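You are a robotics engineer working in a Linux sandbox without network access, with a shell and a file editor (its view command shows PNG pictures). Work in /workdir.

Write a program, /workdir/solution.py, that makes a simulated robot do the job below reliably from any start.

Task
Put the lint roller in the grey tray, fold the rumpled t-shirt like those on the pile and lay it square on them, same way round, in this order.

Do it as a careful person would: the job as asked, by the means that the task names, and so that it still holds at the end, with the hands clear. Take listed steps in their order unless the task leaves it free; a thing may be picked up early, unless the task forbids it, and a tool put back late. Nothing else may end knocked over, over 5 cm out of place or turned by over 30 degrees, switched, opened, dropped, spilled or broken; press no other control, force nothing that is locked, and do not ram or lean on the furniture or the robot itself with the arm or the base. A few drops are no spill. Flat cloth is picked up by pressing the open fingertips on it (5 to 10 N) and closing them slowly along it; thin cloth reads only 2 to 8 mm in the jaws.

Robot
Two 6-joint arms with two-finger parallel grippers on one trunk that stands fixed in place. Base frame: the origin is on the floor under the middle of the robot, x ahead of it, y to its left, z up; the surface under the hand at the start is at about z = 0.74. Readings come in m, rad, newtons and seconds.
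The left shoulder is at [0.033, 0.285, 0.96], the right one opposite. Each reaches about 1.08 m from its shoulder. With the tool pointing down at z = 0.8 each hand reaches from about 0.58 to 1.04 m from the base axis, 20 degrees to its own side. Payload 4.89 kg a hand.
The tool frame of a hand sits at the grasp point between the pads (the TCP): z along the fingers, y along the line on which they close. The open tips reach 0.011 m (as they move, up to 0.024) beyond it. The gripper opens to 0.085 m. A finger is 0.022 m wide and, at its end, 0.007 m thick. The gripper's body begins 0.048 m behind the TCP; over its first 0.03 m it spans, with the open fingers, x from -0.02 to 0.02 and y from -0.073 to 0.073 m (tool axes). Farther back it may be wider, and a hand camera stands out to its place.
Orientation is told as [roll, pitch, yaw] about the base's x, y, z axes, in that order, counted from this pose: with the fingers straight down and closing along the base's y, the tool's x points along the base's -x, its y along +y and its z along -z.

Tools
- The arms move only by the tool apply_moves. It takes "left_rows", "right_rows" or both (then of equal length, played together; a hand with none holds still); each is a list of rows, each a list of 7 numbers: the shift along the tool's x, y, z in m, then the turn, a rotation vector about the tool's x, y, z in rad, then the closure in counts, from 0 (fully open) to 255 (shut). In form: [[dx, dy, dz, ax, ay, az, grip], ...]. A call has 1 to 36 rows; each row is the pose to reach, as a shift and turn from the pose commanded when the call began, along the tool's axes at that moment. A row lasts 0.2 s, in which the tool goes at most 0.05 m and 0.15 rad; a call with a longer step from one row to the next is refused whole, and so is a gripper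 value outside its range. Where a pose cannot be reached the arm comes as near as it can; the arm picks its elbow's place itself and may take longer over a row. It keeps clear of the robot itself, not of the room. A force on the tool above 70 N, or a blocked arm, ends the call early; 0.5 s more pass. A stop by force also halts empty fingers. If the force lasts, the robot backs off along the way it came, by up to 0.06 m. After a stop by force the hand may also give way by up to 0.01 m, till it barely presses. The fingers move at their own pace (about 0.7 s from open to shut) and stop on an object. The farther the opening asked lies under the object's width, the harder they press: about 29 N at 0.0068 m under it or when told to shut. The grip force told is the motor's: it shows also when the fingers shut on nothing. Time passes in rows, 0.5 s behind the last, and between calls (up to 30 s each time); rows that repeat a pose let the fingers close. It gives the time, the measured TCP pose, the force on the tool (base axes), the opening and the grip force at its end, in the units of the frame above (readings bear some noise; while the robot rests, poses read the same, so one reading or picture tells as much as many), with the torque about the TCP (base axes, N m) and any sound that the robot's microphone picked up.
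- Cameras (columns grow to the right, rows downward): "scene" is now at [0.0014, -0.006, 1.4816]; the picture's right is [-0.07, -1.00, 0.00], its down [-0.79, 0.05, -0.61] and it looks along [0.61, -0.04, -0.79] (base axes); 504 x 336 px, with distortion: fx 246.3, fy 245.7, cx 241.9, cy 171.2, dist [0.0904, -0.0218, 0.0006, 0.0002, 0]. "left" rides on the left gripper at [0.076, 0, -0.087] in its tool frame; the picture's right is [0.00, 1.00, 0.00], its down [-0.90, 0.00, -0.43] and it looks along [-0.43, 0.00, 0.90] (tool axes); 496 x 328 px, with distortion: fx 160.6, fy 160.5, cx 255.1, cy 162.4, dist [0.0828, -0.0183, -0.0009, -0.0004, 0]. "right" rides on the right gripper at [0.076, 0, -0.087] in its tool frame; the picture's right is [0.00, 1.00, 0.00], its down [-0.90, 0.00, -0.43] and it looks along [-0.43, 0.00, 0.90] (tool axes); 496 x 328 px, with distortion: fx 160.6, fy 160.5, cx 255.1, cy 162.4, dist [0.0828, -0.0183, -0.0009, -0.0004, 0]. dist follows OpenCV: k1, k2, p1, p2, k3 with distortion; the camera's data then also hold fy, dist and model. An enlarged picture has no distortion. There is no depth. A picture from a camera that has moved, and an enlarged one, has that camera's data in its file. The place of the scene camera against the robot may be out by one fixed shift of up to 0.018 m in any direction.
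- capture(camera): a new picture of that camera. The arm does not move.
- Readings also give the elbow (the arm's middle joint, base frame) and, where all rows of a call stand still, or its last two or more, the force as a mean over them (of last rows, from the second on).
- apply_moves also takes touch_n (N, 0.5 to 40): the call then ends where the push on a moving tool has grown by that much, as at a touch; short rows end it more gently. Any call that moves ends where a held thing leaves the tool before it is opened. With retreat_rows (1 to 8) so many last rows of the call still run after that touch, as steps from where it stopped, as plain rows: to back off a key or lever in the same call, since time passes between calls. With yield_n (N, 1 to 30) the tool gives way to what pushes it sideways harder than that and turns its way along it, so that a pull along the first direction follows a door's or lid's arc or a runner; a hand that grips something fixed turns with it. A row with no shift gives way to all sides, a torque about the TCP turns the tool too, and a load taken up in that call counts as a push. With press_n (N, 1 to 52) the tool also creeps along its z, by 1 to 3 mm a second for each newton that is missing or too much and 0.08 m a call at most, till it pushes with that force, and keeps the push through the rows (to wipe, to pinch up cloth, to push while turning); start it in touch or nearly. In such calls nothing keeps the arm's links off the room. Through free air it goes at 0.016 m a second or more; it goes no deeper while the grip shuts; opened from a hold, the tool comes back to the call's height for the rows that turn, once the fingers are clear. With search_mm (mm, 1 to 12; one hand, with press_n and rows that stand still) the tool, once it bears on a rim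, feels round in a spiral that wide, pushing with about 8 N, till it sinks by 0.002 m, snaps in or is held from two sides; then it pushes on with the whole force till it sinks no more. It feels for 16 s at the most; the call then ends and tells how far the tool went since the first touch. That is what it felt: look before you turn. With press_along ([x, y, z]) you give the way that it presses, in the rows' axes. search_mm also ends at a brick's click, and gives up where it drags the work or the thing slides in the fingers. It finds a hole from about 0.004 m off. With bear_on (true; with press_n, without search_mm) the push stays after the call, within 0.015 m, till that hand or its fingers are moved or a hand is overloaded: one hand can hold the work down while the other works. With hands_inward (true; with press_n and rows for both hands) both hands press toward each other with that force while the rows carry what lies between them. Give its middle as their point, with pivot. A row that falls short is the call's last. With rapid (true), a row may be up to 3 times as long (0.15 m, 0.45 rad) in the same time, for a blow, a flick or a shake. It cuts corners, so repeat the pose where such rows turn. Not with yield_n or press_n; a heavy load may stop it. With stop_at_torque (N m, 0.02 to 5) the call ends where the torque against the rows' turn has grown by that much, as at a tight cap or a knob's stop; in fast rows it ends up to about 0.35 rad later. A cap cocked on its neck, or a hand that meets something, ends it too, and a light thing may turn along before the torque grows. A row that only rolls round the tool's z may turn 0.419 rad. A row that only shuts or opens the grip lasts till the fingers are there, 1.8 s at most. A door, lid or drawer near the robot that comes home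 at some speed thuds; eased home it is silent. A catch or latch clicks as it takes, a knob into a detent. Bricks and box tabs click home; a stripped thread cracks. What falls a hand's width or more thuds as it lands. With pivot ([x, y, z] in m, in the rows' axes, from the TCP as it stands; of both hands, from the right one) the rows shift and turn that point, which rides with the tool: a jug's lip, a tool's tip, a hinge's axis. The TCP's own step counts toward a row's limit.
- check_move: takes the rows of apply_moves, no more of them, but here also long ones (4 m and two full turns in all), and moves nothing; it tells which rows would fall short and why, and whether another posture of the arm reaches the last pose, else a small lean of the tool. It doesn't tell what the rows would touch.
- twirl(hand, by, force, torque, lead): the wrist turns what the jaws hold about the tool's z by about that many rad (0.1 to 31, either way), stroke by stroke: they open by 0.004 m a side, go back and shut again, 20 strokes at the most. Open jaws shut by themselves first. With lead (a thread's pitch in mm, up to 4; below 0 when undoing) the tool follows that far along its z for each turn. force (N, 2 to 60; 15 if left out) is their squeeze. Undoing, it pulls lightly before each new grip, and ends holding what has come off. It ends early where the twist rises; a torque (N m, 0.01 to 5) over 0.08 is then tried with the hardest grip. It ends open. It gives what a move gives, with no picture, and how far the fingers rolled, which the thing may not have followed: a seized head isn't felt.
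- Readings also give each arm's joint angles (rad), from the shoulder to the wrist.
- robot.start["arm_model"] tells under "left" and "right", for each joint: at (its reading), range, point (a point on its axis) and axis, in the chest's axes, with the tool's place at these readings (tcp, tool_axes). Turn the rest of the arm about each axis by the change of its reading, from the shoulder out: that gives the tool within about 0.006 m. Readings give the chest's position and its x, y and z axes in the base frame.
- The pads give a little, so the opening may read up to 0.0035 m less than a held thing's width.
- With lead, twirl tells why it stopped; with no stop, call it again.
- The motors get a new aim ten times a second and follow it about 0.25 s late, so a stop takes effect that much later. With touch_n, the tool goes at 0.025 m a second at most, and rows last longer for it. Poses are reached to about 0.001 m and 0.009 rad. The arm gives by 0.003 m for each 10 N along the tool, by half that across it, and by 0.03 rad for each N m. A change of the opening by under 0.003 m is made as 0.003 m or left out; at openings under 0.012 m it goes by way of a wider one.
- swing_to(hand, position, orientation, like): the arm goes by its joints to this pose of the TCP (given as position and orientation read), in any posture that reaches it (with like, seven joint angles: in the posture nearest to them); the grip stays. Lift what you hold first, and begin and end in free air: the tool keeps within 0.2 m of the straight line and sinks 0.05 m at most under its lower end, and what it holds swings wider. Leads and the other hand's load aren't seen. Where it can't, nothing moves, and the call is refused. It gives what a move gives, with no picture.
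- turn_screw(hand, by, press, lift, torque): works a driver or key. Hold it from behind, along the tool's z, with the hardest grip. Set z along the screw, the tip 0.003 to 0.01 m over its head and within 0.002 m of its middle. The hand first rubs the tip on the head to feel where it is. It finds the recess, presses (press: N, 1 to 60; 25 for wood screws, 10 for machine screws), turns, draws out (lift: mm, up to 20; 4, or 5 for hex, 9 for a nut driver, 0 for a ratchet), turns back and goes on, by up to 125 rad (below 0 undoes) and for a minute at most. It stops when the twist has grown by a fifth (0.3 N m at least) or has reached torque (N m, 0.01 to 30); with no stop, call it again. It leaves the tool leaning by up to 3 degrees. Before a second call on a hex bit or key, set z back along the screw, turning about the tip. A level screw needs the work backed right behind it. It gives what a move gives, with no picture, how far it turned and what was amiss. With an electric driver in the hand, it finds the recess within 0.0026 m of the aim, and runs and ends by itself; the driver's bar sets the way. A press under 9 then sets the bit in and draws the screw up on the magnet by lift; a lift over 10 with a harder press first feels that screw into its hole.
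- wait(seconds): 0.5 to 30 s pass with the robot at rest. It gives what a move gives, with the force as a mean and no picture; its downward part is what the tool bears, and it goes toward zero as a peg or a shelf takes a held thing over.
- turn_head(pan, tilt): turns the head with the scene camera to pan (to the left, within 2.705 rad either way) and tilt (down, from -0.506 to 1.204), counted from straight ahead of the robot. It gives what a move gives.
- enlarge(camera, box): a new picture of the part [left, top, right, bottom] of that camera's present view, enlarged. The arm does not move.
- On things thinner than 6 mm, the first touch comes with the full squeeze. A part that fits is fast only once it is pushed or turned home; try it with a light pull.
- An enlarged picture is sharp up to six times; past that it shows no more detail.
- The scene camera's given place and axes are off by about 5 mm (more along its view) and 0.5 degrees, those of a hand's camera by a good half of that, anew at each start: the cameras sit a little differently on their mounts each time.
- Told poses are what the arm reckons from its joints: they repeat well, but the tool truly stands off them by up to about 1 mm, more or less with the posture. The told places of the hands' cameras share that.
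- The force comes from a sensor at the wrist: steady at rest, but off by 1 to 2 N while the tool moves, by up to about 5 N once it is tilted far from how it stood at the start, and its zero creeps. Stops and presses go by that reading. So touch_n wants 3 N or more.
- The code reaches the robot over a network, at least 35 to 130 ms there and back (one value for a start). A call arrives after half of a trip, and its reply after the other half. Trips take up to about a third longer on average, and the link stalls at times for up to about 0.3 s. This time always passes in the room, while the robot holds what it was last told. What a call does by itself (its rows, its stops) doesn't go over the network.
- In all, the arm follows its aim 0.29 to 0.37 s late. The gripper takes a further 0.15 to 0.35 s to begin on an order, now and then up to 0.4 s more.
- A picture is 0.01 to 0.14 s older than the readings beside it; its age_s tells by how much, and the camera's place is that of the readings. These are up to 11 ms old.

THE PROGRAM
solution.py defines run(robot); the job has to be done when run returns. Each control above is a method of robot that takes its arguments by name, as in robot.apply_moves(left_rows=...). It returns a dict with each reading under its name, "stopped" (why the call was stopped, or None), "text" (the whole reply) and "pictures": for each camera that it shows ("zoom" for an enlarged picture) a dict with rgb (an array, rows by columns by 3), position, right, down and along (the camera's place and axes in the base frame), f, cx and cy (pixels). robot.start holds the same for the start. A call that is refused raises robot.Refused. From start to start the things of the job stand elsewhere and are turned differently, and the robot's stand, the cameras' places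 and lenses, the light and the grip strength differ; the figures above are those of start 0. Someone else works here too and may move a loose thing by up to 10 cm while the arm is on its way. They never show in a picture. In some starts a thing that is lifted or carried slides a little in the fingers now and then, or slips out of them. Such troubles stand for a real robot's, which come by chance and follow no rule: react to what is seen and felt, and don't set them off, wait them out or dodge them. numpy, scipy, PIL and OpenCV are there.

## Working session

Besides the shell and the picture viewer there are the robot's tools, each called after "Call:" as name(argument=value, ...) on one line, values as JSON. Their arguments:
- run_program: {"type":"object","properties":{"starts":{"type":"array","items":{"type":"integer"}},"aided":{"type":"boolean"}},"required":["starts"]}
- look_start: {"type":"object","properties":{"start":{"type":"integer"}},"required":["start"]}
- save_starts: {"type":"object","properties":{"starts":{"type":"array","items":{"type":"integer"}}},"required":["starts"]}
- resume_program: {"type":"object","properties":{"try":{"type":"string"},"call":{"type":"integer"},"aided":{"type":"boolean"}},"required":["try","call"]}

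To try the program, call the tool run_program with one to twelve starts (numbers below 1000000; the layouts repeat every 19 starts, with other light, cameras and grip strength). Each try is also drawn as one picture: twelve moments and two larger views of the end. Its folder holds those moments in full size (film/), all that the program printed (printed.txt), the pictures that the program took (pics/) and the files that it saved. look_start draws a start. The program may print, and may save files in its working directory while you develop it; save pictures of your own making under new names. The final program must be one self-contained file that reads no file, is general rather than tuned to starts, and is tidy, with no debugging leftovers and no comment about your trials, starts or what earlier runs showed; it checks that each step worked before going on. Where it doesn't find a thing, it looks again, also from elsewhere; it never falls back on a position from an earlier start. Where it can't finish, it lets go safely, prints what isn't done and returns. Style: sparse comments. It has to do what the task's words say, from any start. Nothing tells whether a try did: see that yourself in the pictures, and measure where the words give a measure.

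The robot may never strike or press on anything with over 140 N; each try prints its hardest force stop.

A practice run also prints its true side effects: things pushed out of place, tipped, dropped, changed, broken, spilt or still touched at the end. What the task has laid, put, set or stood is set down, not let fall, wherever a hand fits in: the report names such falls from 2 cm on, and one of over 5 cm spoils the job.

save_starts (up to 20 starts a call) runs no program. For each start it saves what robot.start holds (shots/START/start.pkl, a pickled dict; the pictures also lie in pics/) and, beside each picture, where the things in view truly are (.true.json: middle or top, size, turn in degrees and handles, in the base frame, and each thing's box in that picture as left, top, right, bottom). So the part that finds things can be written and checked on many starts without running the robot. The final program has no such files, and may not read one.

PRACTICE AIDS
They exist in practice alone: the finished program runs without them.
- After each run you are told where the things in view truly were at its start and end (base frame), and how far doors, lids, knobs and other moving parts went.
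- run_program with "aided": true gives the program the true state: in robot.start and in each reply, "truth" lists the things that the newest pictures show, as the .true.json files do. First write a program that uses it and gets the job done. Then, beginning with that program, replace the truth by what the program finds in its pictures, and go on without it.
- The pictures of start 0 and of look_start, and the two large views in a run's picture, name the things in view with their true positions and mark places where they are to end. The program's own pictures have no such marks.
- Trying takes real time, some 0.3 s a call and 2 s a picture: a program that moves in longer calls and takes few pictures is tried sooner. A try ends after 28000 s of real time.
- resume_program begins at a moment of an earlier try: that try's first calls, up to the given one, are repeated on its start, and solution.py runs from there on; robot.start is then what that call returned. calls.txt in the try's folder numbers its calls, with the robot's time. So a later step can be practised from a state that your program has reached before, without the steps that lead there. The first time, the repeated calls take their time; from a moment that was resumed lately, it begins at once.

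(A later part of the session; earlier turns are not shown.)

```bash
cd /workdir; cat src/e_job.py
```

```text
# ---------------------------------------------------------------- the table and its rigid things

ROLL, BALANCE, ROLL_MIDDLE = 0.0255, 0.035, 0.055
TRAY_FLOOR, TRAY_RIM = 0.004, 0.028


class Bench:
    """Looking at the table; moving the roller, the tray and the pile."""

    def __init__(self, robot):
        self.robot = robot
        self.hands = Hands(robot)
        self.go = self.hands.go
        self.z = 0.74
        self.cast = {}
        self.roller_yaw = 0.0
        self.first = [self.label(camera, robot.start['pictures'][camera]) for camera in HANDS + ('scene',)]

    def label(self, camera, picture):
        picture = dict(picture, rgb=np.ascontiguousarray(picture['rgb'], np.uint8),
                       position=np.array(picture['position'], float), doubt=float(camera == 'scene'))
        picture['hidden'] = robot_mask(picture, self.hands)
        if camera not in self.cast:
            self.cast[camera] = colour_cast([picture])
        picture['cast'] = self.cast[camera]
        return picture

    def picture(self, camera):
        return self.label(camera, self.robot.capture(camera=camera)['pictures'][camera])

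    def enlarged(self, camera, picture, points):
        """A sharper picture of the part of the view that holds these points."""
        height, width = picture['rgb'].shape[:2]
        uv = project(picture, points)
        low = np.clip(uv.min(0) - 3, 0, (width - 30, height - 20))
        high = np.clip(uv.max(0) + 3, low + (30, 20), (width, height))
        reply = self.robot.enlarge(camera=camera, box=[int(v) for v in (*low, *high)])
        return self.label(camera, reply['pictures']['zoom'])

    def over(self, h, xy, height):
        """A goal from which the hand's camera has that place in the clear part of its view."""
        arm = self.hands.arm[h]
        x, y = max(xy[0], 0.36), xy[1]
        for _ in range(40):
            for lean in np.arange(0, 0.36, 0.05):
                p = np.array([x - 0.9 * height * np.tan(lean), y, self.z + height])
                if arm.reaches(p, tool(0, lean), 0.025):
                    return Goal(p, tool(0, lean), OPEN)
            x, y = (x, y) + 0.02 * unit(arm.base[:2] - (x, y))
        raise Trouble(f'the {h} hand cannot look at {np.round(xy, 2)}')

    def rest(self, h):
        """A place out of the other hand's way."""
        y = max(self.table[3] - 0.1, 0.45) if h == 'left' else min(self.table[2] + 0.15, -0.45)
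        return self.over(h, (0.45, y), 0.4)

    def on_table(self, grid, margin=0.012):
        near, far, right, left = self.table
        return grid.fill([(near + margin, right + margin), (far - margin, right + margin),
                          (far - margin, left - margin), (near + margin, left - margin)])

    def survey(self):
        room = Grid((0.1, -1.3), (1.5, 1.3), 0.006)
        self.table = find_table(Map(room, self.first, self.z))
        for pan in (0.0, 0.6, -0.6):
            if self.table is None:
                self.robot.turn_head(pan=pan, tilt=0.85)
                self.table = find_table(Map(room, [self.picture('scene')], self.z))
        if self.table is None:
            raise Trouble('the table is not in sight')
        near, far, right, left = self.table
        for shift in (0.0, 0.1, -0.08):
            self.go(Leg(left=self.over('left', (near + 0.24 + shift, left - 0.3), 0.44),
                        right=self.over('right', (near + 0.3 + shift, right + 0.33), 0.46), pace=FAST))
            self.cast = {'scene': self.cast['scene']}
            pictures = [self.picture(h) for h in HANDS]
            seen = find_table(Map(room, pictures, self.z))
            if seen is None:
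                continue
            self.table = (seen[0], far, seen[2], seen[3])
            self.grid = Grid((seen[0] - 0.15, seen[2] - 0.03), (far, seen[3] + 0.03), 0.003)
            top = Map(self.grid, pictures, self.z + 0.03)
            table = self.on_table(self.grid)
            self.tray, pile = find_tray(top, table), find_pile(top, table)
            save('survey', top.rgb) #D
            if self.tray is not None and pile is not None:
                self.pile = Box.around(self.grid.outline(pile))
                return
        raise Trouble('the tray or the pile is not in sight')

    def feel_pile(self):
        """The pile's height, by a light touch."""
        hands, spot, opening = self.hands, self.pile.place(-0.1, 0), 0.04
        self.go(Leg(right=Goal(at(spot, self.z + 0.16), tool(), opening), pace=FAST),
                Leg(right=Goal(at(spot, self.z + 0.1))))
        if not self.go(Leg(right=Goal(at(spot, self.z + 0.03)), pace=0.0025), touch_n=4):
            raise Trouble('the pile was not felt')
        p, R = hands.pose('right')
        self.pile_z = p[2] - fingertip_depth(R, opening)
        self.go(Leg(right=Goal(at(spot, self.z + 0.2)), pace=FAST))

    def measure_pile(self, z):
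        """The outline of the pile's top, which is at about that height."""
        for ahead, height in ((0.01, 0.42), (-0.04, 0.5), (0.07, 0.5)):
            self.go(Leg(right=self.over('right', self.pile.place(ahead, 0), height), pace=FAST))
            picture = self.picture('right')
            sharp = self.enlarged('right', picture, [at(c, z) for c in self.pile.corners(0.09)])
            grid = Grid(self.pile.centre - 0.33, self.pile.centre + 0.33, 0.002)
            top = Map(grid, [sharp], z - 0.004)
            save('pile', top.rgb) #D
            mask = find_pile(top, grid.fill(self.pile.corners(0.09)) & self.on_table(grid, -0.02))
            if mask is not None and whole(top, mask):
                seen = Shirt(top, mask)
                box = seen.folded()
                if box is not None:
                    self.pile = box
                    note('pile', box.centre, box.length, box.width, np.degrees(box.yaw), z, seen.print_at is not None and box.local(seen.print_at), true_pile()) #D
                    return seen
        raise Trouble('the pile is not in sight')

    def pushing_pose(self, ends, yaw, way, lean):
        """Orientation, opening and height with which both fingers push side by side between these places."""
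        arm = self.hands.arm['right']
        for tilt in np.arange(0, 0.61, 0.05):
            R = rotation(-tilt * at(across(along(yaw)), 0)) @ tool(yaw + way * np.pi / 2, lean)
            opening = min(OPEN, 0.025 / max(np.sin(tilt), 0.01))
            z = self.z + 0.004 + fingertip_depth(R, opening)
            if all(arm.reaches(at(xy, z + dz), R) for xy in ends for dz in (0, 0.1)):
                return R, opening, z
        raise Trouble('the side of the pile is out of reach')

    def push_pile(self, goal, z):
        """Push the pile sideways toward that box with the flats of the fingers, then look at it."""
        pile, ahead = self.pile, along(goal.yaw)
        sideways = (goal.centre - pile.centre) @ across(ahead)
        way, distance = np.sign(sideways), abs(sideways)
        normal = way * across(ahead)
        drift = np.clip((goal.centre - pile.centre) @ ahead / distance, -0.24, 0.24)
        contact = pile.place(0.008 - drift * pile.width / 2, -way * pile.width / 2)
        lean = 0.4 if z > self.pile_z else 0.0
        path = normal + drift * ahead
        R, opening, level = self.pushing_pose([contact - 0.045 * normal, contact + distance * path], goal.yaw, way, lean)
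        if opening < OPEN:
            distance = min(distance, 0.13)
        begin, end = contact - 0.045 * normal, contact + distance * path - 0.014 * normal
        self.go(Leg(right=Goal(at(begin, level + 0.14), R, opening), pace=FAST), Leg(right=Goal(at(begin, level + 0.04))))
        if self.go(Leg(right=Goal(at(begin, level))), touch_n=6):
            end = begin
        else:
            self.go(Leg(right=Goal(at(contact - 0.014 * normal, level)), pace=0.012), Leg(right=Goal(at(end, level)), pace=0.018))
            self.pile = Box(pile.centre + distance * path, pile.length, pile.width, goal.yaw)
        self.go(Leg(right=Goal(at(end - 0.03 * normal, level + 0.01))), Leg(right=Goal(at(end - 0.04 * normal, level + 0.15))))
        return self.measure_pile(z)

    def pile_home(self, z):
        for _ in range(4):
            off = self.home.local(self.pile.centre)
            if abs(off[1]) < 0.02 and abs(off[0]) < 0.04:
                return
            self.go(Leg(left=self.rest('left'), pace=FAST))
            goal = self.home
            if abs(off[0]) > 0.03 + 0.24 * abs(off[1]):
                goal = Box(self.home.place(off[0] / 2, abs(off[0]) / 0.45), 0, 0, self.home.yaw)
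            self.push_pile(goal, z)
        if norm(self.pile.centre - self.home.centre) > 0.045:
            raise Trouble('the pile is not back in its place')

    def search(self, finder, z, near):
        """Look for a thing from where the hands are, then from other places."""
        x, y = near
        for offset in (None, (0.0, 0.42), (0.1, 0.5), (-0.1, 0.36), (0.22, 0.45)):
            if offset is not None:
                middle = np.clip(y, self.table[2] + 0.4, self.table[3] - 0.3)
                self.go(Leg({h: self.over(h, (x + offset[0], middle + 0.22 * SIDE[h]), offset[1]) for h in HANDS}, FAST))
            pictures = [self.picture(h) for h in HANDS]
            pictures.sort(key=lambda picture: norm(picture['position'][:2] - near))
            for views in ([pictures[0]], [pictures[1]], pictures):
                found = finder(Map(self.grid, views, z), self.on_table(self.grid, 0.004))
                if found is not None:
                    return found
        return None

    def see_tray(self):
        """Look at the tray from above. Returns the roller if that lies in it or on it."""
        self.go(Leg(left=self.over('left', self.tray.place(0.01, 0), 0.32), pace=FAST))
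        top = Map(self.grid, [self.picture('left')], self.z + TRAY_RIM)
        save('tray', top.rgb) #D
        tray = find_tray(top, self.on_table(self.grid, 0.004)) or self.search(find_tray, self.z + TRAY_RIM, self.tray.centre)
        roll = find_roll(top, self.grid.fill((tray or self.tray).corners(0.08)))
        if tray is None and roll is None:
            raise Trouble('the tray is not in sight')
        if tray is not None and (roll is None or tray.length < self.tray.length + 0.015):
            self.tray = tray
        note('tray', tray and (tray.centre, tray.length, tray.width, np.degrees(tray.yaw)), roll and (roll.centre, roll.length, roll.width, np.degrees(roll.yaw))) #D
        return roll and self.with_handle(roll, top)

    def with_handle(self, roll, top):
        """The whole roller of a roll: its handle lies on the side with no wood or cloth, else as it last lay."""
        def grey(yaw):
            handle = Box(roll.centre - 0.11 * along(yaw), 0.08, 0.016, yaw)
            cells = top.grid.fill(handle.corners()) & top.seen
            return np.mean(abs(top.tint[cells]) < 0.14) if cells.any() else 0.5
        yaw = self.roller_yaw + wrap(roll.yaw - self.roller_yaw, np.pi)
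        if grey(yaw + np.pi) > grey(yaw) + 0.3:
            yaw += np.pi
        return Box(roll.centre - ROLL_MIDDLE * along(yaw), 0.216, roll.width, yaw)

    def in_tray(self, roller):
        ends = self.tray.local([roller.place(way * roller.length / 2, 0) for way in (1, -1)])
        return bool(np.all(abs(ends) < (self.tray.length / 2 - 0.004, self.tray.width / 2 - 0.015)))

    def roller_anywhere(self, top, table):
        roller = find_roller(top, table)
        roll = None if roller else find_roll(top, table)
        return roller or (roll and self.with_handle(roll, top))

    def roller_plan(self, roller):
        """The hand, grip and laying pose with the least lean."""
        grip = at(roller.place(BALANCE, 0), self.z + ROLL + 0.002)
        options = []
        for h, arm in self.hands.arm.items():
            for lean, flip, ahead in itertools.product(np.arange(-0.6, 0.61, 0.05), (0, np.pi), (0, np.pi)):
                yaw, turn = wrap(roller.yaw + flip), wrap(self.tray.yaw + ahead - roller.yaw)
                if abs(yaw) > 2.2 or abs(yaw + turn) > 2.9:
                    continue
                spot = at(self.tray.centre + BALANCE * along(roller.yaw + turn), grip[2] + TRAY_FLOOR)
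                options.append((abs(lean) + 0.2 * abs(turn) + 0.1 * abs(yaw), h, tool(yaw, lean), spot, tool(yaw + turn, lean), turn))
        for _, h, R, spot, laid, turn in sorted(options, key=lambda option: option[0]):
            if all(self.hands.arm[h].reaches(p + dz * UP, pose) for p, pose in ((grip, R), (spot, laid)) for dz in (0, 0.12)):
                return h, grip, R, spot, laid, roller.yaw + turn
        raise Trouble('the lint roller is out of reach')

    def carry_roller(self, roller):
        """One try at taking the roller and laying it in the tray."""
        hands = self.hands
        h, grip, R, spot, laid, yaw = self.roller_plan(roller)
        opening = 0.068 if norm(roller.centre - self.tray.centre) < 0.15 else OPEN
        self.roller_yaw = roller.yaw
        self.go(Leg({h: Goal(grip + 0.16 * UP, R, opening), OTHER[h]: self.rest(OTHER[h])}, FAST))
        try:
            self.go(Leg({h: Goal(grip + 0.06 * UP)}))
            top = Map(self.grid, [self.picture(h)], self.z + ROLL)
            roll = self.grid.fill(Box(roller.place(ROLL_MIDDLE, 0), 0.085, 0.03, roller.yaw).corners()) & top.seen
            if roll.any() and np.mean(abs(top.tint[roll]) < 0.14) < 0.7:
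                raise Trouble('the lint roller is no longer there')
            self.go(Leg({h: Goal(grip)}, 0.005), touch_n=6)
            self.go(Leg({h: Goal(opening=SHUT)}))
            note('roller gap', hands.gap(h), hands.p[h]) #D
            if abs(hands.gap(h) - 2 * ROLL) > 0.008:
                raise Trouble('the fingers are not on the roll')
            above = self.z + 0.15
            self.go(Leg({h: Goal(at(grip, above))}, 0.03), Leg({h: Goal(at(spot, above), laid)}), Leg({h: Goal(spot + 0.035 * UP)}, 0.03))
            self.roller_yaw = yaw
            self.go(Leg({h: Goal(spot - 0.003 * UP)}, 0.004), touch_n=4)
        finally:
            self.go(Leg({h: Goal(opening=0.066)}), Leg({h: Goal(at(hands.p[h], self.z + 0.2))}))
        if h == 'right':
            self.go(Leg(right=self.rest(h), pace=FAST))

    def stow_roller(self):
        roller = self.see_tray()
        near = (self.tray.centre + 2 * self.pile.centre) / 3
        for _ in range(7):
            if roller is not None and self.in_tray(roller):
                return
            roller = roller or self.search(self.roller_anywhere, self.z + ROLL, near)
            if roller is None:
                raise Trouble('the lint roller is not in sight')
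            note('roller', roller.centre, np.degrees(roller.yaw)) #D
            near = roller.centre
            try:
                self.carry_roller(roller)
            except Trouble as trouble:
                print('Trying the lint roller again:', trouble)
                note('TROUBLE', trouble) #D
                self.go(Leg(right=self.over('right', (near[0], min(near[1], self.tray.centre[1] - 0.4)), 0.42),
                            left=self.rest('left'), pace=FAST))
            roller = self.see_tray()
        if roller is None or not self.in_tray(roller):
            raise Trouble('the lint roller is not in the tray')

    def slide_tray(self, goal):
        """Take the tray by its left wall, beside the roller's handle, and slide it to that place."""
        hands = self.hands
        for _ in range(3):
            shift = goal - self.tray.centre
            if norm(shift) < 0.025:
                return
            grip = at(self.tray.place(-0.03 * np.cos(self.roller_yaw - self.tray.yaw), self.tray.width / 2 - 0.004), self.z + 0.036)
            R = self.hands.arm['left'].lean_to_reach(grip + at(shift, 0), tool(self.tray.yaw), 0.5)
            if R is None:
                break
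            self.go(Leg(left=Goal(grip + 0.09 * UP, R, 0.03), pace=FAST), Leg(left=Goal(grip + 0.025 * UP)))
            if not self.go(Leg(left=Goal(grip), pace=0.005), touch_n=6):
                self.go(Leg(left=Goal(opening=SHUT)))
                note('tray gap', hands.gap('left')) #D
                if 0.0015 < hands.gap('left') < 0.01:
                    self.go(Leg(left=Goal(grip + at(shift, 0)), pace=0.02))
                    self.tray.centre = self.tray.centre + shift
            self.go(Leg(left=Goal(opening=0.025)), Leg(left=Goal(hands.p['left'] + 0.12 * UP)))
            self.see_tray()
        if norm(goal - self.tray.centre) > 0.04:
            raise Trouble('the tray does not slide to its place')
```

```bash
cd /workdir; cat src/f_cloth.py
```

```text
# ---------------------------------------------------------------- handling cloth

INWARD = {'left': -np.pi / 2, 'right': np.pi / 2}
THIN, DOUBLE, THICK = 0.0034, 0.007, 0.011


class ClothHands(Bench):
    """Ways to take, hang and lay cloth."""

    def stances(self, h, xy, yaw, z, play):
        """Poses whose shut fingertips touch that place, the most upright and least turned first."""
        arm = self.hands.arm[h]
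        outward = wrap(heading(xy - arm.base[:2]) - yaw, np.pi)
        turns = np.linspace(0, np.clip(outward, -play, play), 1 + int(min(abs(outward), play) / 0.1))
        for turn, lean in sorted(itertools.product(turns, np.arange(-14, 15) * 0.05), key=lambda t: 2 * abs(t[0]) + abs(t[1])):
            R = tool(yaw + turn, lean)
            p = at(xy - 0.008 * R[:2, 2], z + fingertip_depth(R, SHUT))
            if arm.reaches(p, R) and arm.reaches(p + 0.08 * UP, R):
                yield 2 * abs(turn) + abs(lean), p, R

    def stand(self, grips, z, play):
        """A pose for each grip, such that the arms keep clear of each other."""
        hands = self.hands
        options = [list(itertools.islice(self.stances(h, xy, yaw, z, play), 24)) for h, (xy, yaw) in grips.items()]
        for choice in sorted(itertools.product(*options), key=lambda choice: sum(option[0] for option in choice)):
            poses = {h: option[1:] for h, option in zip(grips, choice)}
            if all(hands.clearance({h: (poses[h][0] + dz * UP, poses[h][1]) if h in poses else (hands.p[h], hands.R[h])
                                    for h in HANDS}) > 0.003 for dz in (0, 0.08)):
                return poses
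        raise Trouble('the shirt cannot be reached there')

    def pinch(self, grips, opening, span=0.05, play=0.3, z=None, heap=False):
        """Press on the cloth and gather it. The jaws stop short of shut: a full squeeze knots the layers."""
        hands = self.hands
        poses = self.stand(grips, self.z if z is None else z, play)
        raised = {h: 0.4 * (opening - THIN) for h in grips}

        def pressing(width, up=0.0):
            rise = tip_length(width) - tip_length(SHUT) + up
            return {h: Goal(p + (rise + raised[h]) * UP, opening=width) for h, (p, _) in poses.items()}
        self.go(Leg({h: Goal(p + (0.17 if heap else 0.08) * UP, R, span) for h, (p, R) in poses.items()}, FAST))
        idle = {h: hands.force(h)[2] for h in grips}
        if heap:
            self.go(Leg(pressing(span, 0.05)))
            self.go(Leg(pressing(span), 0.005), touch_n=9)
            raised = {h: raised[h] + hands.p[h][2] - pressing(span)[h].p[2] for h in grips}
        else:
            self.go(Leg(pressing(span, 0.02)), Leg(pressing(span), 0.008))
        for again in (True, True, False):
            push = {h: hands.force(h)[2] - idle[h] for h in grips}
            raised = {h: max(raised[h] + 0.00035 * np.clip(push[h] - 8, -6, 25), -0.006) for h in grips}
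            if min(push.values()) > 4.5 or not again:
                break
            self.go(Leg(pressing(span)))
        widths = np.linspace(span, opening, 1 + int(round((span - opening) / 0.009)))[1:]
        self.go(*[Leg(pressing(width)) for width in widths[:-1]], Leg(pressing(opening, 0.0015)),
                Leg(pressing(opening, 0.005)))
        note('pinch', {h: (grips[h][0], push[h], 1000 * raised[h], 1000 * hands.gap(h), hands.squeeze(h), hands.force(h)[2] - idle[h]) for h in grips}) #D
        for lift in (0.012, 0.04):
            self.tighten(grips)
            self.go(Leg({h: Goal(hands.p[h] + lift * UP) for h in grips}, 0.02))
        self.tighten(grips)
        self.check_hold(*grips)

    def tighten(self, which):
        hands = self.hands
        for _ in range(2):
            loose = {h: min(hands.opening[h], hands.gap(h)) - 0.0033 for h in which if hands.squeeze(h) < 5}
            loose = {h: Goal(opening=max(opening, SHUT)) for h, opening in loose.items() if opening > -0.0003}
            if not loose:
                return
            self.go(Leg(loose))
            note('tightened', {h: (1000 * hands.opening[h], 1000 * hands.gap(h), hands.squeeze(h)) for h in loose}) #D

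    def check_hold(self, *which):
        note('hold', {h: (1000 * self.hands.gap(h), self.hands.squeeze(h)) for h in which}) #D
        for h in which:
            if not self.hands.holds(h):
                raise Trouble(f'the {h} hand does not hold the shirt')

    def at_tip(self, h, tip, inward, inset=0.018):
        """A grip just inside a tip of the outline that closes across the tip."""
        middle = 0.5 * INWARD[h]
        return tip + inset * inward, middle + wrap(heading(inward) - middle, np.pi)

    def ends_of(self, line, turn=INWARD, ahead=0.0):
        """Grips at both ends of a line that runs across its heading."""
        ends = {h: line.place(ahead, SIDE[h] * line.width / 2) for h in HANDS}
        return {h: (xy, self.hands.arm[h].within_roll(xy, line.yaw + turn[h])) for h, xy in ends.items()}

    def abreast(self, line, ahead, height, pace=0.048, turn=INWARD):
        """Both hands side by side, the line's width apart, at that place along its heading."""
        goals = {}
        for h, (xy, yaw) in self.ends_of(line, turn, ahead).items():
            p, R = at(xy, self.z + height), tool(yaw)
            leaning = self.hands.arm[h].lean_to_reach(p, R)
            goals[h] = Goal(p if leaning is None else p - tip_length(SHUT) * (leaning - R)[:, 2], R)
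        return Leg(goals, pace)

    def lean_for(self, *legs):
        """The most that a hand must lean at the ends of these legs; infinite where no lean will do."""
        leans = []
        for leg in legs:
            try:
                poses = self.hands.posture({h: (goal.p, goal.R) for h, goal in leg.goals.items()}, {})
            except Trouble:
                return np.inf
            if self.hands.clearance(poses) < 0:
                return np.inf
            leans += [np.arccos(min(-R[2, 2], 1)) for _, R in poses.values()]
        return max(leans)

    def swing(self, line, to, height, turn=INWARD):
        """Legs that carry and turn the line between the hands to another place."""
        steps = max(2, int(abs(to.yaw - line.yaw) / 0.3))
        return [self.abreast(Box(line.centre + u * (to.centre - line.centre), 0, to.width, line.yaw + u * (to.yaw - line.yaw)),
                             0, height, turn=turn) for u in np.arange(1, steps + 1) / steps]

    def tauten(self, line, ahead, height, tension, most):
        """Draw the hands apart till the cloth between them pulls with that force."""
        hands = self.hands

        def pull():
            return (hands.force('right') - hands.force('left'))[:2] @ across(along(line.yaw)) / 2
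        self.go(self.abreast(line, ahead, height))
        self.check_hold(*HANDS)
        slack, felt = pull(), 0.0
        while line.width < most:
            line.width += np.clip((tension - felt) / 90, 0.008, 0.025)
            self.go(self.abreast(line, ahead, height))
            felt = pull() - slack
            note('taut', line.width, felt, hands.squeeze('left'), hands.squeeze('right')) #D
            if felt > tension - 0.3:
                return
        raise Trouble('the shirt does not come taut between the hands')

    def let_go(self, which, way):
        """Open a little and stroke the held edge down flat."""
        p, step = dict(self.hands.p), at(way, 0)
        self.go(Leg({h: Goal(p[h] + 0.012 * step + 0.002 * UP, opening=0.03) for h in which}, rows=3),
                Leg({h: Goal(p[h] + 0.045 * step + 0.004 * UP) for h in which}, 0.02),
                Leg({h: Goal(p[h] + 0.03 * step + 0.1 * UP) for h in which}))

    def room(self):
        """The right and left bounds of the free part of the table."""
        return self.pile.corners()[:, 1].max(), self.tray.corners()[:, 1].min()

    def centred(self, right, left):
        """The y nearest to the robot's middle that leaves that much room on either side."""
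        low, high = self.room()
        return np.clip(0.0, low + right, high - left) if low + right < high - left else (low + right + high - left) / 2

    def see_shirt(self, pictures):
        """The shirt is where every picture that shows a place shows cloth there."""
        grid = self.grid
        free = self.on_table(grid, 0.002) & ~grid.fill(self.pile.corners(0.016)) & ~grid.fill(self.tray.corners())
        tops = [Map(grid, [picture], self.z + 0.006) for picture in pictures]
        cloth = [top.cloth(free) for top in tops]
        mask = np.any(cloth, 0) & ~np.any([top.seen & ~c for top, c in zip(tops, cloth)], 0)
        top = Map(grid, pictures, self.z + 0.006)
        save('top', top.rgb) #D
        note('truth', true_shirt() and (true_shirt()['own_corners'], true_shirt()['neck'], true_shirt()['lies_open'], true_shirt()['top_z'])) #D
        parts = grid.blobs(mask, 0.004)
        return Shirt(top, ndimage.binary_fill_holes(parts[0])) if parts else None

    def look(self, place):
        """The shirt as the free hands' cameras see it from above."""
        near, far = self.table[:2]
        for x, y in (place, (near + 0.25, np.mean(self.room())), (near + 0.3, self.room()[0]), (near + 0.3, self.room()[1] - 0.2)):
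            goals = {h: self.over(h, (min(x, 0.8), y + 0.21 * SIDE[h]), 0.42) for h in HANDS}
            self.go(Leg({h: Goal(goal.p, tool(INWARD[h]), OPEN) for h, goal in goals.items()}, FAST))
            pictures = [self.picture(h) for h in HANDS]
            seen = find_table(Map(self.grid, pictures, self.z))
            if seen is not None and seen[0] < near:
                self.table = (seen[0], *self.table[1:])
            shirt = self.see_shirt(pictures)
            if shirt is not None:
                return shirt
        raise Trouble('the shirt is not in sight')

    def take_lowest(self, h):
        """Hang the shirt from this hand, trail its lower end on the table and take that with the other."""
        other, hands = OTHER[h], self.hands
        right, left = self.room()
        x = max(self.table[0] + 0.2, 0.55)
        y = max(right + 0.12, -0.12) if h == 'left' else min(max(right + 0.42, 0.1), left - 0.12)
        while hands.arm[h].lean_to_reach(np.array([x, y, self.z + 0.84]), tool()) is None:
            x, y = x - 0.005, y + 0.02 * SIDE[h]
        self.go(Leg({h: Goal(at(hands.p[h], self.z + 0.3))}),
                Leg({h: Goal((x, y, self.z + 0.84), tool()), other: self.rest(other)}), Leg({h: Goal()}, rows=2))
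        self.check_hold(h)
        note('hang', hands.p[h], true_shirt() and (true_shirt()['own_corners'], true_shirt()['neck'])) #D
        self.go(Leg({h: Goal((x, y + 0.44 * SIDE[h], self.z + 0.42)), other: self.over(other, (x + 0.03, y), 0.33)}))
        for attempt in range(3):
            self.check_hold(h)
            shirt = self.see_shirt([self.picture(other)])
            ends = [] if shirt is None else shirt.outline[(hands.p[h][1] - shirt.outline[:, 1]) * SIDE[h] > 0.1]
            if len(ends):
                tip = ends[np.argmax(np.linalg.norm(ends - hands.p[h][:2], axis=1))]
                try:
                    return self.pinch({other: self.at_tip(other, tip, shirt.inward(tip), 0.018 + 0.008 * attempt)}, THIN, play=1.6)
                except Trouble as trouble:
                    print('Trying the lower end again:', trouble)
                    note('TROUBLE', trouble) #D
            self.go(Leg({other: Goal(hands.p[other] + 0.03 * UP, opening=0.05)}),
                    Leg({h: Goal(hands.p[h] - 0.05 * UP), other: self.over(other, (x + 0.03, y), 0.33)}))
        raise Trouble('the lower end of the shirt could not be taken')

    def put_down(self, h):
        """This hand lays its end down and lets go, while the other holds on."""
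        hands = self.hands
        x, y = hands.p[h][0], min(hands.p[OTHER[h]][1] + 0.35 * SIDE[h], self.room()[1] - 0.1)
        self.go(Leg({h: Goal((x, y, self.z + 0.1))}), Leg({h: Goal((x, y, self.z + 0.09), opening=0.05)}, rows=2),
                Leg({h: Goal((x, y + 0.05 * SIDE[h], self.z + 0.25))}))

    def lay_out(self, y, yaw, length, depth, tension):
        """Stretch the shirt between the hands and drag it away from the robot onto the table."""
        hands = self.hands
        near, far = self.table[:2]
        line = Box((min(near + depth + 0.16, far - 0.14), y), 0, length, yaw)
        while self.lean_for(self.abreast(line, 0.045, 0.045)) > 0.9 and line.centre[0] > near:
            line.centre[0] -= 0.01
        begin = max(-depth - 0.16, (0.33 + length / 2 * abs(np.sin(yaw)) - line.centre[0]) / np.cos(yaw))
        most, line.width = length + 0.14, length - 0.09
        self.go(Leg({h: Goal(at(hands.p[h], max(hands.p[h][2], self.z + 0.22))) for h in HANDS}))
        self.tauten(line, max(begin, near + 0.08 - line.centre[0]), depth + 0.1, tension, most)
        self.picture('scene') #D
        legs = [self.abreast(line, begin, depth + 0.03), self.abreast(line, -0.14, 0.1), self.abreast(line, 0, 0.055, 0.03)]
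        line.width -= 0.01 * tension + 0.01
        self.go(*legs, self.abreast(line, 0, 0.042))
        self.check_hold(*HANDS)
        return line

    def put_all_down(self):
        """Whatever is still held is laid on the free part of the table; the hands end open and raised."""
        hands = self.hands
        holding = [h for h in HANDS if hands.holds(h)]
        right, left = self.room()
        x, y = max(self.table[0] + 0.25, 0.55), self.centred(0.3, 0.2)
        self.go(Leg({h: Goal(hands.p[h] + 0.03 * UP, opening=None if h in holding else 0.05) for h in HANDS}))
        if any(hands.p[h][2] > self.z + 0.16 or hands.p[h][1] < right for h in holding):
            height = max([hands.p[h][2] for h in holding] + [self.z + 0.55])
            apart = 0.12 * (len(holding) - 1)
            self.go(Leg({h: Goal(at(hands.p[h], max(hands.p[h][2], self.z + 0.3))) for h in HANDS}),
                    Leg({h: Goal((x - 0.05, y + SIDE[h] * apart, height), tool()) if h in holding else self.rest(h) for h in HANDS}),
                    Leg({h: Goal((x + 0.08, y + SIDE[h] * (apart + 0.06), self.z + 0.12)) for h in holding}))
        elif holding:
            self.go(Leg({h: Goal(at(hands.p[h], self.z + 0.045)) for h in holding}))
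        self.go(Leg({h: Goal(opening=0.05) for h in HANDS}),
                Leg({h: Goal(at(hands.p[h], max(hands.p[h][2], self.z + 0.25))) for h in HANDS}))
```

```bash
cd /workdir; cat src/g_fold.py; cat dev/p.py dev/harness.py dev/build.py dev/r0.py dev/e11.py
```

```text
# ---------------------------------------------------------------- the job

class Job(ClothHands):
    def turned_lay(self):
        """On the robot's left, cloth is laid turned to that side, so that the arms need not cross."""
        return float(np.clip(np.mean(self.room()) - 0.12, 0, 0.27))

    def shake_out(self, shirt):
        """Each lowest point of the hanging shirt is an outer corner: take two in turn and lay it out by them."""
        tip = shirt.sharpest_tip()
        grip = {h: self.at_tip(h, tip, shirt.inward(tip)) for h in HANDS}
        h = 'left' if next(self.stances('left', *grip['left'], self.z, 1.6), None) else 'right'
        self.go(Leg({OTHER[h]: self.rest(OTHER[h])}, FAST))
        self.pinch({h: grip[h]}, 0.0045, play=1.6, heap=True)
        self.take_lowest(h)
        self.put_down(h)
        self.take_lowest(OTHER[h])
        line = self.lay_out(self.centred(0.38, 0.38), self.turned_lay(), 0.8, 0.44, 1.7)
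        self.let_go(HANDS, along(line.yaw))
        return line.place(-0.2, 0)

    def near_side(self, shirt, collar):
        """Which side is toward the robot, its hem corner, and the hands for the hem and the shoulder."""
        side = np.sign(np.sin(collar.yaw))
        ahead, left = collar.local(shirt.outline).T
        corner = shirt.outline[np.argmax(side * left - ahead)]
        if norm(corner - collar.place(-SHIRT_LENGTH, side * SHIRT_WIDTH / 2)) > 0.16:
            return None
        return (side, corner, *HANDS[::-int(side)])

    def turn_over(self, shirt, collar):
        """Take the near side by hem and shoulder and lay it out as the far side.

        Where the front comes up, the sleeve's tip serves for the shoulder, so that no edge stays rolled."""
        side, corner, hem, shoulder = self.near_side(shirt, collar)
        inward = -along(collar.yaw + side * 1.35)
        tip = shirt.corner(collar.place(*SLEEVE_TIP * (1, side)), -inward, 0.07)
        if shirt.printed or tip is None or tip[0] < self.table[0] + 0.006:
            inward = -along(collar.yaw + side * 0.48)
            tip = shirt.edge(collar.place(top_edge(0.2), side * 0.2) + 0.06 * inward, -inward)
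            inset, lay = 0.02, (self.centred(0.36 - 0.04 * side, 0.36 + 0.04 * side), 0.0, 0.58, 0.56)
        else:
            inset, lay = INSET, (self.centred(0.36 - 0.09 * side, 0.36 + 0.09 * side), -0.2 * side, 0.5, 0.66)
        self.pinch({shoulder: self.at_tip(shoulder, tip, inward, inset),
                    hem: self.at_tip(hem, corner, shirt.inward(corner), INSET)}, THIN, play=1.6)
        line = self.lay_out(*lay, TENSION)
        self.let_go(HANDS, along(line.yaw))
        return line.centre + (-0.27, 0.05 * side)

    def halving(self, line, way):
        """Legs that lay the hanging halves down, the collar first, and end at the line; way tells where the collar points."""
        length, taut = self.home.length, Box(line.centre, 0, line.width + STRETCH, line.yaw)
        return [self.abreast(taut, way * (length - 0.013), length + 0.05), self.abreast(taut, way * (length - 0.006), length + 0.005, 0.03),
                self.abreast(taut, way * 0.02, 0.06, 0.035), self.abreast(line, 0, 0.038, 0.02)]

    def halving_plan(self, spots, side):
        """The lines on which the hands take and lay the shirt, and the way; it is turned round where that suits the pile."""
        length, apart = self.home.length, norm(spots[1] - spots[0])
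        plans = []
        for collar_side in (1, -1):
            goal, effort = self.pile_goal(collar_side, self.room()[1] - 0.06 - length)
            if goal is None:
                continue
            low, high = goal.corners()[:, 1].max() + 0.035, self.room()[1] - 0.055
            y = min(max(low, -0.1) + length / 2, high - length / 2) - collar_side * (length / 2 - 0.018)
            for first, x in itertools.product((1, -1), np.arange(max(self.table[0] + 0.28, 0.6), self.table[0] + 0.17, -0.02)):
                last = first * side * collar_side
                take = Box(np.mean(spots, 0), 0, apart, heading(spots[1] - spots[0]) + first * np.pi / 2)
                lay = Box((x, y), 0, apart, last * np.pi / 2)
                low_lean = self.lean_for(self.abreast(take, 0, 0.024), self.halving(lay, first * side)[-1])
                high_lean = self.lean_for(self.abreast(take, 0, 0.3), self.halving(lay, first * side)[0])
                if low_lean < 0.9 and high_lean < 1.6:
                    plans.append((effort + 0.3 * low_lean + 0.1 * high_lean + 0.1 * (last != first) - 2 * min(x - self.table[0] - 0.28, 0), take, lay, first * side))
        if not plans:
            raise Trouble('the middle of the shirt is out of reach')
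        return min(plans, key=lambda plan: plan[0])[1:]

    def halve(self, shirt, collar):
        """Lift the shirt across its middle and lay it down on its lower half."""
        side, length = np.sign(np.sin(collar.yaw)), self.home.length + LONGER
        reach = shirt.sides(collar, -length - np.array([0, 0.06, 0.12])).mean(1)
        if collar.place(-length, reach[int(side < 0)])[0] > self.table[0] + 0.015 and reach[0] - reach[1] > SHIRT_WIDTH - 0.05:
            collar = Box(collar.centre, 0, 0, collar.yaw - reach.mean() / (length + 0.06))
        reach = shirt.sides(collar, [-length])[:, 0]
        spots = [collar.place(-length, np.sign(left) * min(abs(left) - 0.04, SPREAD)) for left in reach[::int(side)]]
        take, lay, way = self.halving_plan(spots, side)
        note('halve', spots, np.degrees(take.yaw), lay.centre, np.degrees(lay.yaw), way) #D
        self.pinch(self.ends_of(take), THIN, span=0.055)
        first, *legs = self.halving(lay, way)
        above = Box(lay.place(way * (self.home.length - 0.013), 0), 0, lay.width + STRETCH, lay.yaw)
        self.go(self.abreast(take, 0, 0.3), *self.swing(take, above, self.home.length + 0.09), first, Leg(left=Goal(), rows=2))
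        self.check_hold(*HANDS)
        self.picture('scene') #D
        self.go(*legs)
        self.check_hold(*HANDS)
        self.let_go(HANDS, -way * along(lay.yaw))
        return lay.place(way * 0.16, 0)

    def halved(self, shirt, collar):
        """The frame and length of a shirt that lies well folded in half, else None."""
        frame, length, uneven = shirt.back_edge(collar)
        widths = abs(shirt.sides(frame, [0.03 - length])[:, 0])
        note('halved', frame.centre, np.degrees([collar.yaw, frame.yaw]), length, uneven, widths) #D
        if abs(length - self.home.length) > 0.04 or uneven > 0.01 or abs(frame.yaw - collar.yaw) > 0.15 or widths.min() < 0.16:
            return None
        return frame, length

    def pile_line(self, pile, side, apart=0.245, ahead=-0.032):
        """Where the hands end on the pile's left edge, for a shirt that lay with its collar to that side."""
        return Box(pile.place(ahead, 0.105), 0, apart, pile.yaw - side * np.pi / 2)

    def folding(self, line, side):
        """Legs that lay the hanging flap, the body over it, and that over the short flap."""
        height, turn = self.pile_z - self.z, dict.fromkeys(HANDS, side * np.pi / 2)
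        taut, last = Box(line.centre, 0, line.width + STRETCH, line.yaw), 0.29 + 2 * (self.home.width - 0.275) + WIDER
        path = [(taut, last - 0.235, 0.53, 0.048), (taut, last - 0.22, 0.505, 0.048), (taut, last, 0.285, 0.035),
                (taut, 0.02, 0.061, 0.035), (taut, 0, 0.048, 0.02), (line, 0, 0.038, 0.02)]
        return [self.abreast(box, side * ahead, height + up, pace, turn) for box, ahead, up, pace in path]

    def pile_lean(self, pile, side):
        legs = self.folding(self.pile_line(pile, side), side)
        return max(self.lean_for(legs[0], legs[2]), 2 * self.lean_for(legs[-1]))

    def pile_goal(self, side, bound):
        """The best place for the pile, right of that bound, at which both hands can fold the shirt onto it; and the effort."""
        pile, (near, *_) = self.home, self.table
        spare = max(pile.centre[0] - pile.length / 2 - near - 0.02, 0)
        most = bound - 0.03 - pile.corners()[:, 1].max()
        best = None, np.inf
        for slide in [0.0, *np.arange(most, 0.06, -0.04)]:
            for pull in {0.0, min(0.2 * slide, spare, max(pile.centre[0] - 0.6, 0))}:
                goal = Box(pile.centre + (-pull, slide), pile.length, pile.width, pile.yaw)
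                lean = self.pile_lean(goal, side)
                effort = 0.15 * (slide > 0) + 0.7 * slide + pull + 0.3 * lean
                if lean < 1.5 and effort < best[1]:
                    best = goal, effort
        return best

    def fetch_pile(self, side, bound):
        goal, _ = self.pile_goal(side, bound)
        if goal is None:
            raise Trouble('the pile is out of reach')
        note('goal', goal.centre, self.pile_lean(goal, side)) #D
        enough = self.pile_lean(goal, side) + 0.2
        for _ in range(6):
            if self.pile_lean(self.pile, side) < enough:
                return
            self.go(Leg(left=self.rest('left'), pace=FAST))
            self.push_pile(goal, self.pile_z)
        raise Trouble('the pile does not come within reach')

    def fold_onto_pile(self, shirt, frame, length):
        """Lift the halved shirt by one fold line and lay it on the pile so that both sides fold under."""
        side = np.sign(np.sin(frame.yaw))
        self.fetch_pile(side, shirt.outline[:, 1].min())
        ends = min(SHIRT_LENGTH - 2 * length - 0.035, -0.07), 0.023 - length
        take = Box(frame.place(np.mean(ends), self.home.width / 2 + 0.003), 0, ends[0] - ends[1], frame.yaw - side * np.pi / 2)
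        turn = dict.fromkeys(HANDS, side * np.pi / 2)
        self.pinch(self.ends_of(take, turn), DOUBLE, span=0.055)
        line = self.pile_line(self.pile, side, take.width, np.mean(ends) + length / 2)
        first, *legs = self.folding(line, side)
        above = Box(line.place(side * 0.055, 0), 0, line.width + STRETCH, line.yaw)
        self.go(self.abreast(take, -0.05 * (side < 0), 0.45, turn=turn), *self.swing(take, above, 0.57, turn), first, Leg(left=Goal(), rows=3))
        self.check_hold(*HANDS)
        self.picture('scene') #D
        self.go(*legs)
        self.check_hold(*HANDS)
        self.let_go(HANDS, -side * along(line.yaw))
        self.go(Leg(left=self.rest('left'), pace=FAST))
        under = self.pile
        note('true', true_shirt(), true_pile()) #D
        seen = self.measure_pile(self.pile_z + 0.016)
        note('laid', under.local(self.pile.centre), self.pile.length, self.pile.width, np.degrees(self.pile.yaw - under.yaw), 'proud', seen.proud(under), seen.sides(under, np.linspace(-0.15, 0.12, 6)), seen.collar_left, true_shirt()) #D

    def fold_shirt(self, place):
        turns = 0
        for _ in range(STEPS):
            try:
                shirt = self.look(place)
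                collar = shirt.collar()
                near = collar and self.near_side(shirt, collar)
                halved = collar and shirt.printed and self.halved(shirt, collar)
                note('state', collar and (collar.centre, np.degrees(collar.yaw), shirt.cover(collar)), shirt.miss, near, shirt.printed) #D
                if halved:
                    return self.fold_onto_pile(shirt, *halved)
                if near and shirt.printed and shirt.cover(collar) > 0.8:
                    place = self.halve(shirt, collar)
                elif near and shirt.cover(collar) > 0.5 and turns < 4:
                    place, turns = self.turn_over(shirt, collar), turns + 1
                else:
                    if self.hands.now['clock'] > LIMIT: raise RuntimeError('late') #D
                    place, turns = self.shake_out(shirt), 0
            except Trouble as trouble:
                print('Trying the shirt again:', trouble)
                note('TROUBLE', trouble) #D
                if globals().get('ONCE'): raise #D
                self.put_all_down()
                self.pile_home(self.pile_z)
        raise Trouble('the shirt is not folded')


def run(robot):
    job = Job(robot)
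    job.survey()
    job.feel_pile()
    job.measure_pile(job.pile_z)
    job.home = job.pile
    job.stow_roller()
    tray_home = job.tray.centre.copy()
    job.slide_tray(np.array([tray_home[0], job.table[3] - 0.085]))
    job.fold_shirt(np.array([job.table[0] + 0.2, np.mean(job.room())]))
    job.pile_home(job.pile_z + 0.016)
    job.go(Leg(right=job.rest('right'), pace=FAST))
    job.see_tray()
    job.slide_tray(tray_home)
import os, re
START = int(re.search(r'start(\d+)', os.getcwd()).group(1)) if 'start' in os.getcwd() else 0
STEPS, LIMIT = 14, 260
STRETCH, LONGER, WIDER, SPREAD = 0.012, -0.014, 0.0, 0.2
INSET = 0.013
TENSION = 2.5
import time as _time, pickle as _pickle, traceback as _tb
_T0 = _time.time()
_LOG = open('log.txt', 'a')
_STATE = {'n': 0, 'truth': None}
def _fmt(v):
    if isinstance(v, (float, np.floating)): return '%.4g' % v if abs(v) > 10 else '%.3f' % v
    if isinstance(v, (np.ndarray, tuple, list)): return '[' + ' '.join(_fmt(x) for x in v) + ']'
    if isinstance(v, dict): return '{' + ', '.join(f'{k}:{_fmt(x)}' for k, x in v.items()) + '}'
    return str(v)
def note(*a): _LOG.write('# ' + ' '.join(_fmt(x) for x in a) + '\n'); _LOG.flush()
def save(name, im, flip=True):
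    im = np.dstack([np.uint8(im) * 255] * 3) if im.ndim == 2 else im
    cv2.imwrite('d%03d_%s.png' % (_STATE['n'], name), np.ascontiguousarray(im[::-1, ::-1, ::-1] if flip else im[:, :, ::-1]))
def true_shirt(): return _STATE['truth']
def true_pile(): return _STATE.get('pile')
def keep(name, obj): _pickle.dump(obj, open('k%03d_%s.pkl' % (_STATE['n'], name), 'wb'))
class Proxy:
    def __init__(s, robot):
        s._r = robot; s.start = robot.start; s.Refused = robot.Refused; s._f = open('replies.pkl', 'ab'); s._old = []
        if robot.start['clock'] > 0:
            import glob, os, re
            number = re.search(r'start(\d+)', os.getcwd()).group(1)
            for d in sorted(glob.glob('/workdir/runs/%s_start%s' % (globals().get('RESUME', '*'), number))):
                if os.path.abspath(d) == os.getcwd(): continue
                old = []
                with open(d + '/replies.pkl', 'rb') as f:
                    while True:
                        try: old.append(_pickle.load(f))
                        except Exception: break
                hit = [int(l.split()[0]) for l in open(d + '/calls.txt') if l[:1].isdigit() and abs(float(l.split()[1]) - robot.start['clock']) < 0.051]
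                if hit: s._old = old[:hit[-1] + 1]; break
            note('resumed', d, len(s._old) - 1, robot.start['clock'])
            s.start = s._replayed()
        else: s._store('start', {}, robot.start)
    def _replayed(s):
        r = s._old.pop(0); _pickle.dump(r, s._f); s._f.flush(); _STATE['n'] = r[0]; o = dict(r[3])
        for t in o.get('truth') or []:
            if t['name'] == 'blue work t-shirt': _STATE['truth'] = t
        o['pictures'] = {c: dict(p, rgb=cv2.imdecode(p['rgb'], 1)) for c, p in o['pictures'].items()}
        return o
    def skip(s, hands):
        while s._old:
            o = s._replayed()
            if 'left_position' in o: hands.now = o
        for h in HANDS:
            hands.sync(h); hands.wanted[h] = hands.R[h]; hands.opening[h] = hands.gap(h) if hands.gap(h) > 0.015 else SHUT
    def _store(s, name, kw, o):
        if o.get('truth'): _STATE['pile'] = [(t['centre'], t['yaw']) for t in o['truth'] if t['name'].startswith('folded')]
        for t in o.get('truth') or []:
            if t['name'] == 'blue work t-shirt': _STATE['truth'] = t
        d = dict(o)
        d['pictures'] = {c: dict(p, rgb=cv2.imencode('.png', np.asarray(p['rgb'], np.uint8), [cv2.IMWRITE_PNG_COMPRESSION, 1])[1]) for c, p in (o.get('pictures') or {}).items()}
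        _pickle.dump((_STATE['n'], name, kw, d), s._f); s._f.flush()
    def __getattr__(s, name):
        f = getattr(s._r, name)
        def call(**kw):
            if s._old:
                if s._old[0][1] != name: raise RuntimeError('replay differs at %d: %s for %s' % (s._old[0][0], name, s._old[0][1]))
                return s._replayed()
            _STATE['n'] += 1
            try: o = f(**kw)
            except Exception as e:
                note('REFUSED', name, e); raise
            s._store(name, kw, o)
            if 'left_position' in o:
                rows = len(kw.get('left_rows') or kw.get('right_rows') or [])
                _LOG.write('%d %s%s r%.0f t%.1f %s %s\n' % (_STATE['n'], name[:5], rows, _time.time() - _T0, o['clock'], ' '.join('%s%s F%s o%.1f' % (h[0].upper(), _fmt(o[h + '_position']), _fmt([str(x) for x in o[h + '_force']]), 1000 * o[h + '_opening']) for h in HANDS if h + '_rows' in kw), (o['stopped'] or '')[:100]))
                for l in o['text'].split('\n'):
                    if (':' not in l[:26] and 'allow a turn' not in l and not l.startswith('stopped')) or 'sound' in l: _LOG.write('   !! ' + l[:200] + '\n')
                _LOG.flush()
            return o
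        return call
_run = run
def run(robot):
    try: _run(Proxy(robot))
    except Exception:
        note('CRASH', _tb.format_exc())
    note('end real', _time.time() - _T0, 'cpu', _time.process_time())
import sys,glob
src=''.join(open(f).read() for f in sorted(glob.glob('/workdir/src/*.py')))
if len(sys.argv)>1 and sys.argv[1]=='final':
    src=''.join(l for l in src.splitlines(True) if not l.rstrip().endswith('#D'))
else:
    for f in sys.argv[1:]: src+='\n'+open(f).read()
    src+='\n'+open('/workdir/dev/harness.py').read()
compile(src,'solution.py','exec')
open('/workdir/solution.py','w').write(src)
RESUME='014'
STEPS, LIMIT, ONCE = 4, 1e9, True
def setup(robot):
    job=Job(robot); robot.skip(job.hands)
    job.table=(0.42,1.17,-0.85,0.45); job.grid=Grid((0.27,-0.88),(1.17,0.48),0.003)
    job.tray=Box((0.635,0.363),0.3,0.125,0); job.pile=job.home=Box((0.735,-0.629),0.352,0.274,np.radians(-0.363)); job.pile_z=0.778
    return job
def run(robot):
    job=setup(robot)
    job.fold_shirt(np.array([0.8,-0.08]))
    job.pile_home(job.pile_z+0.016)
```

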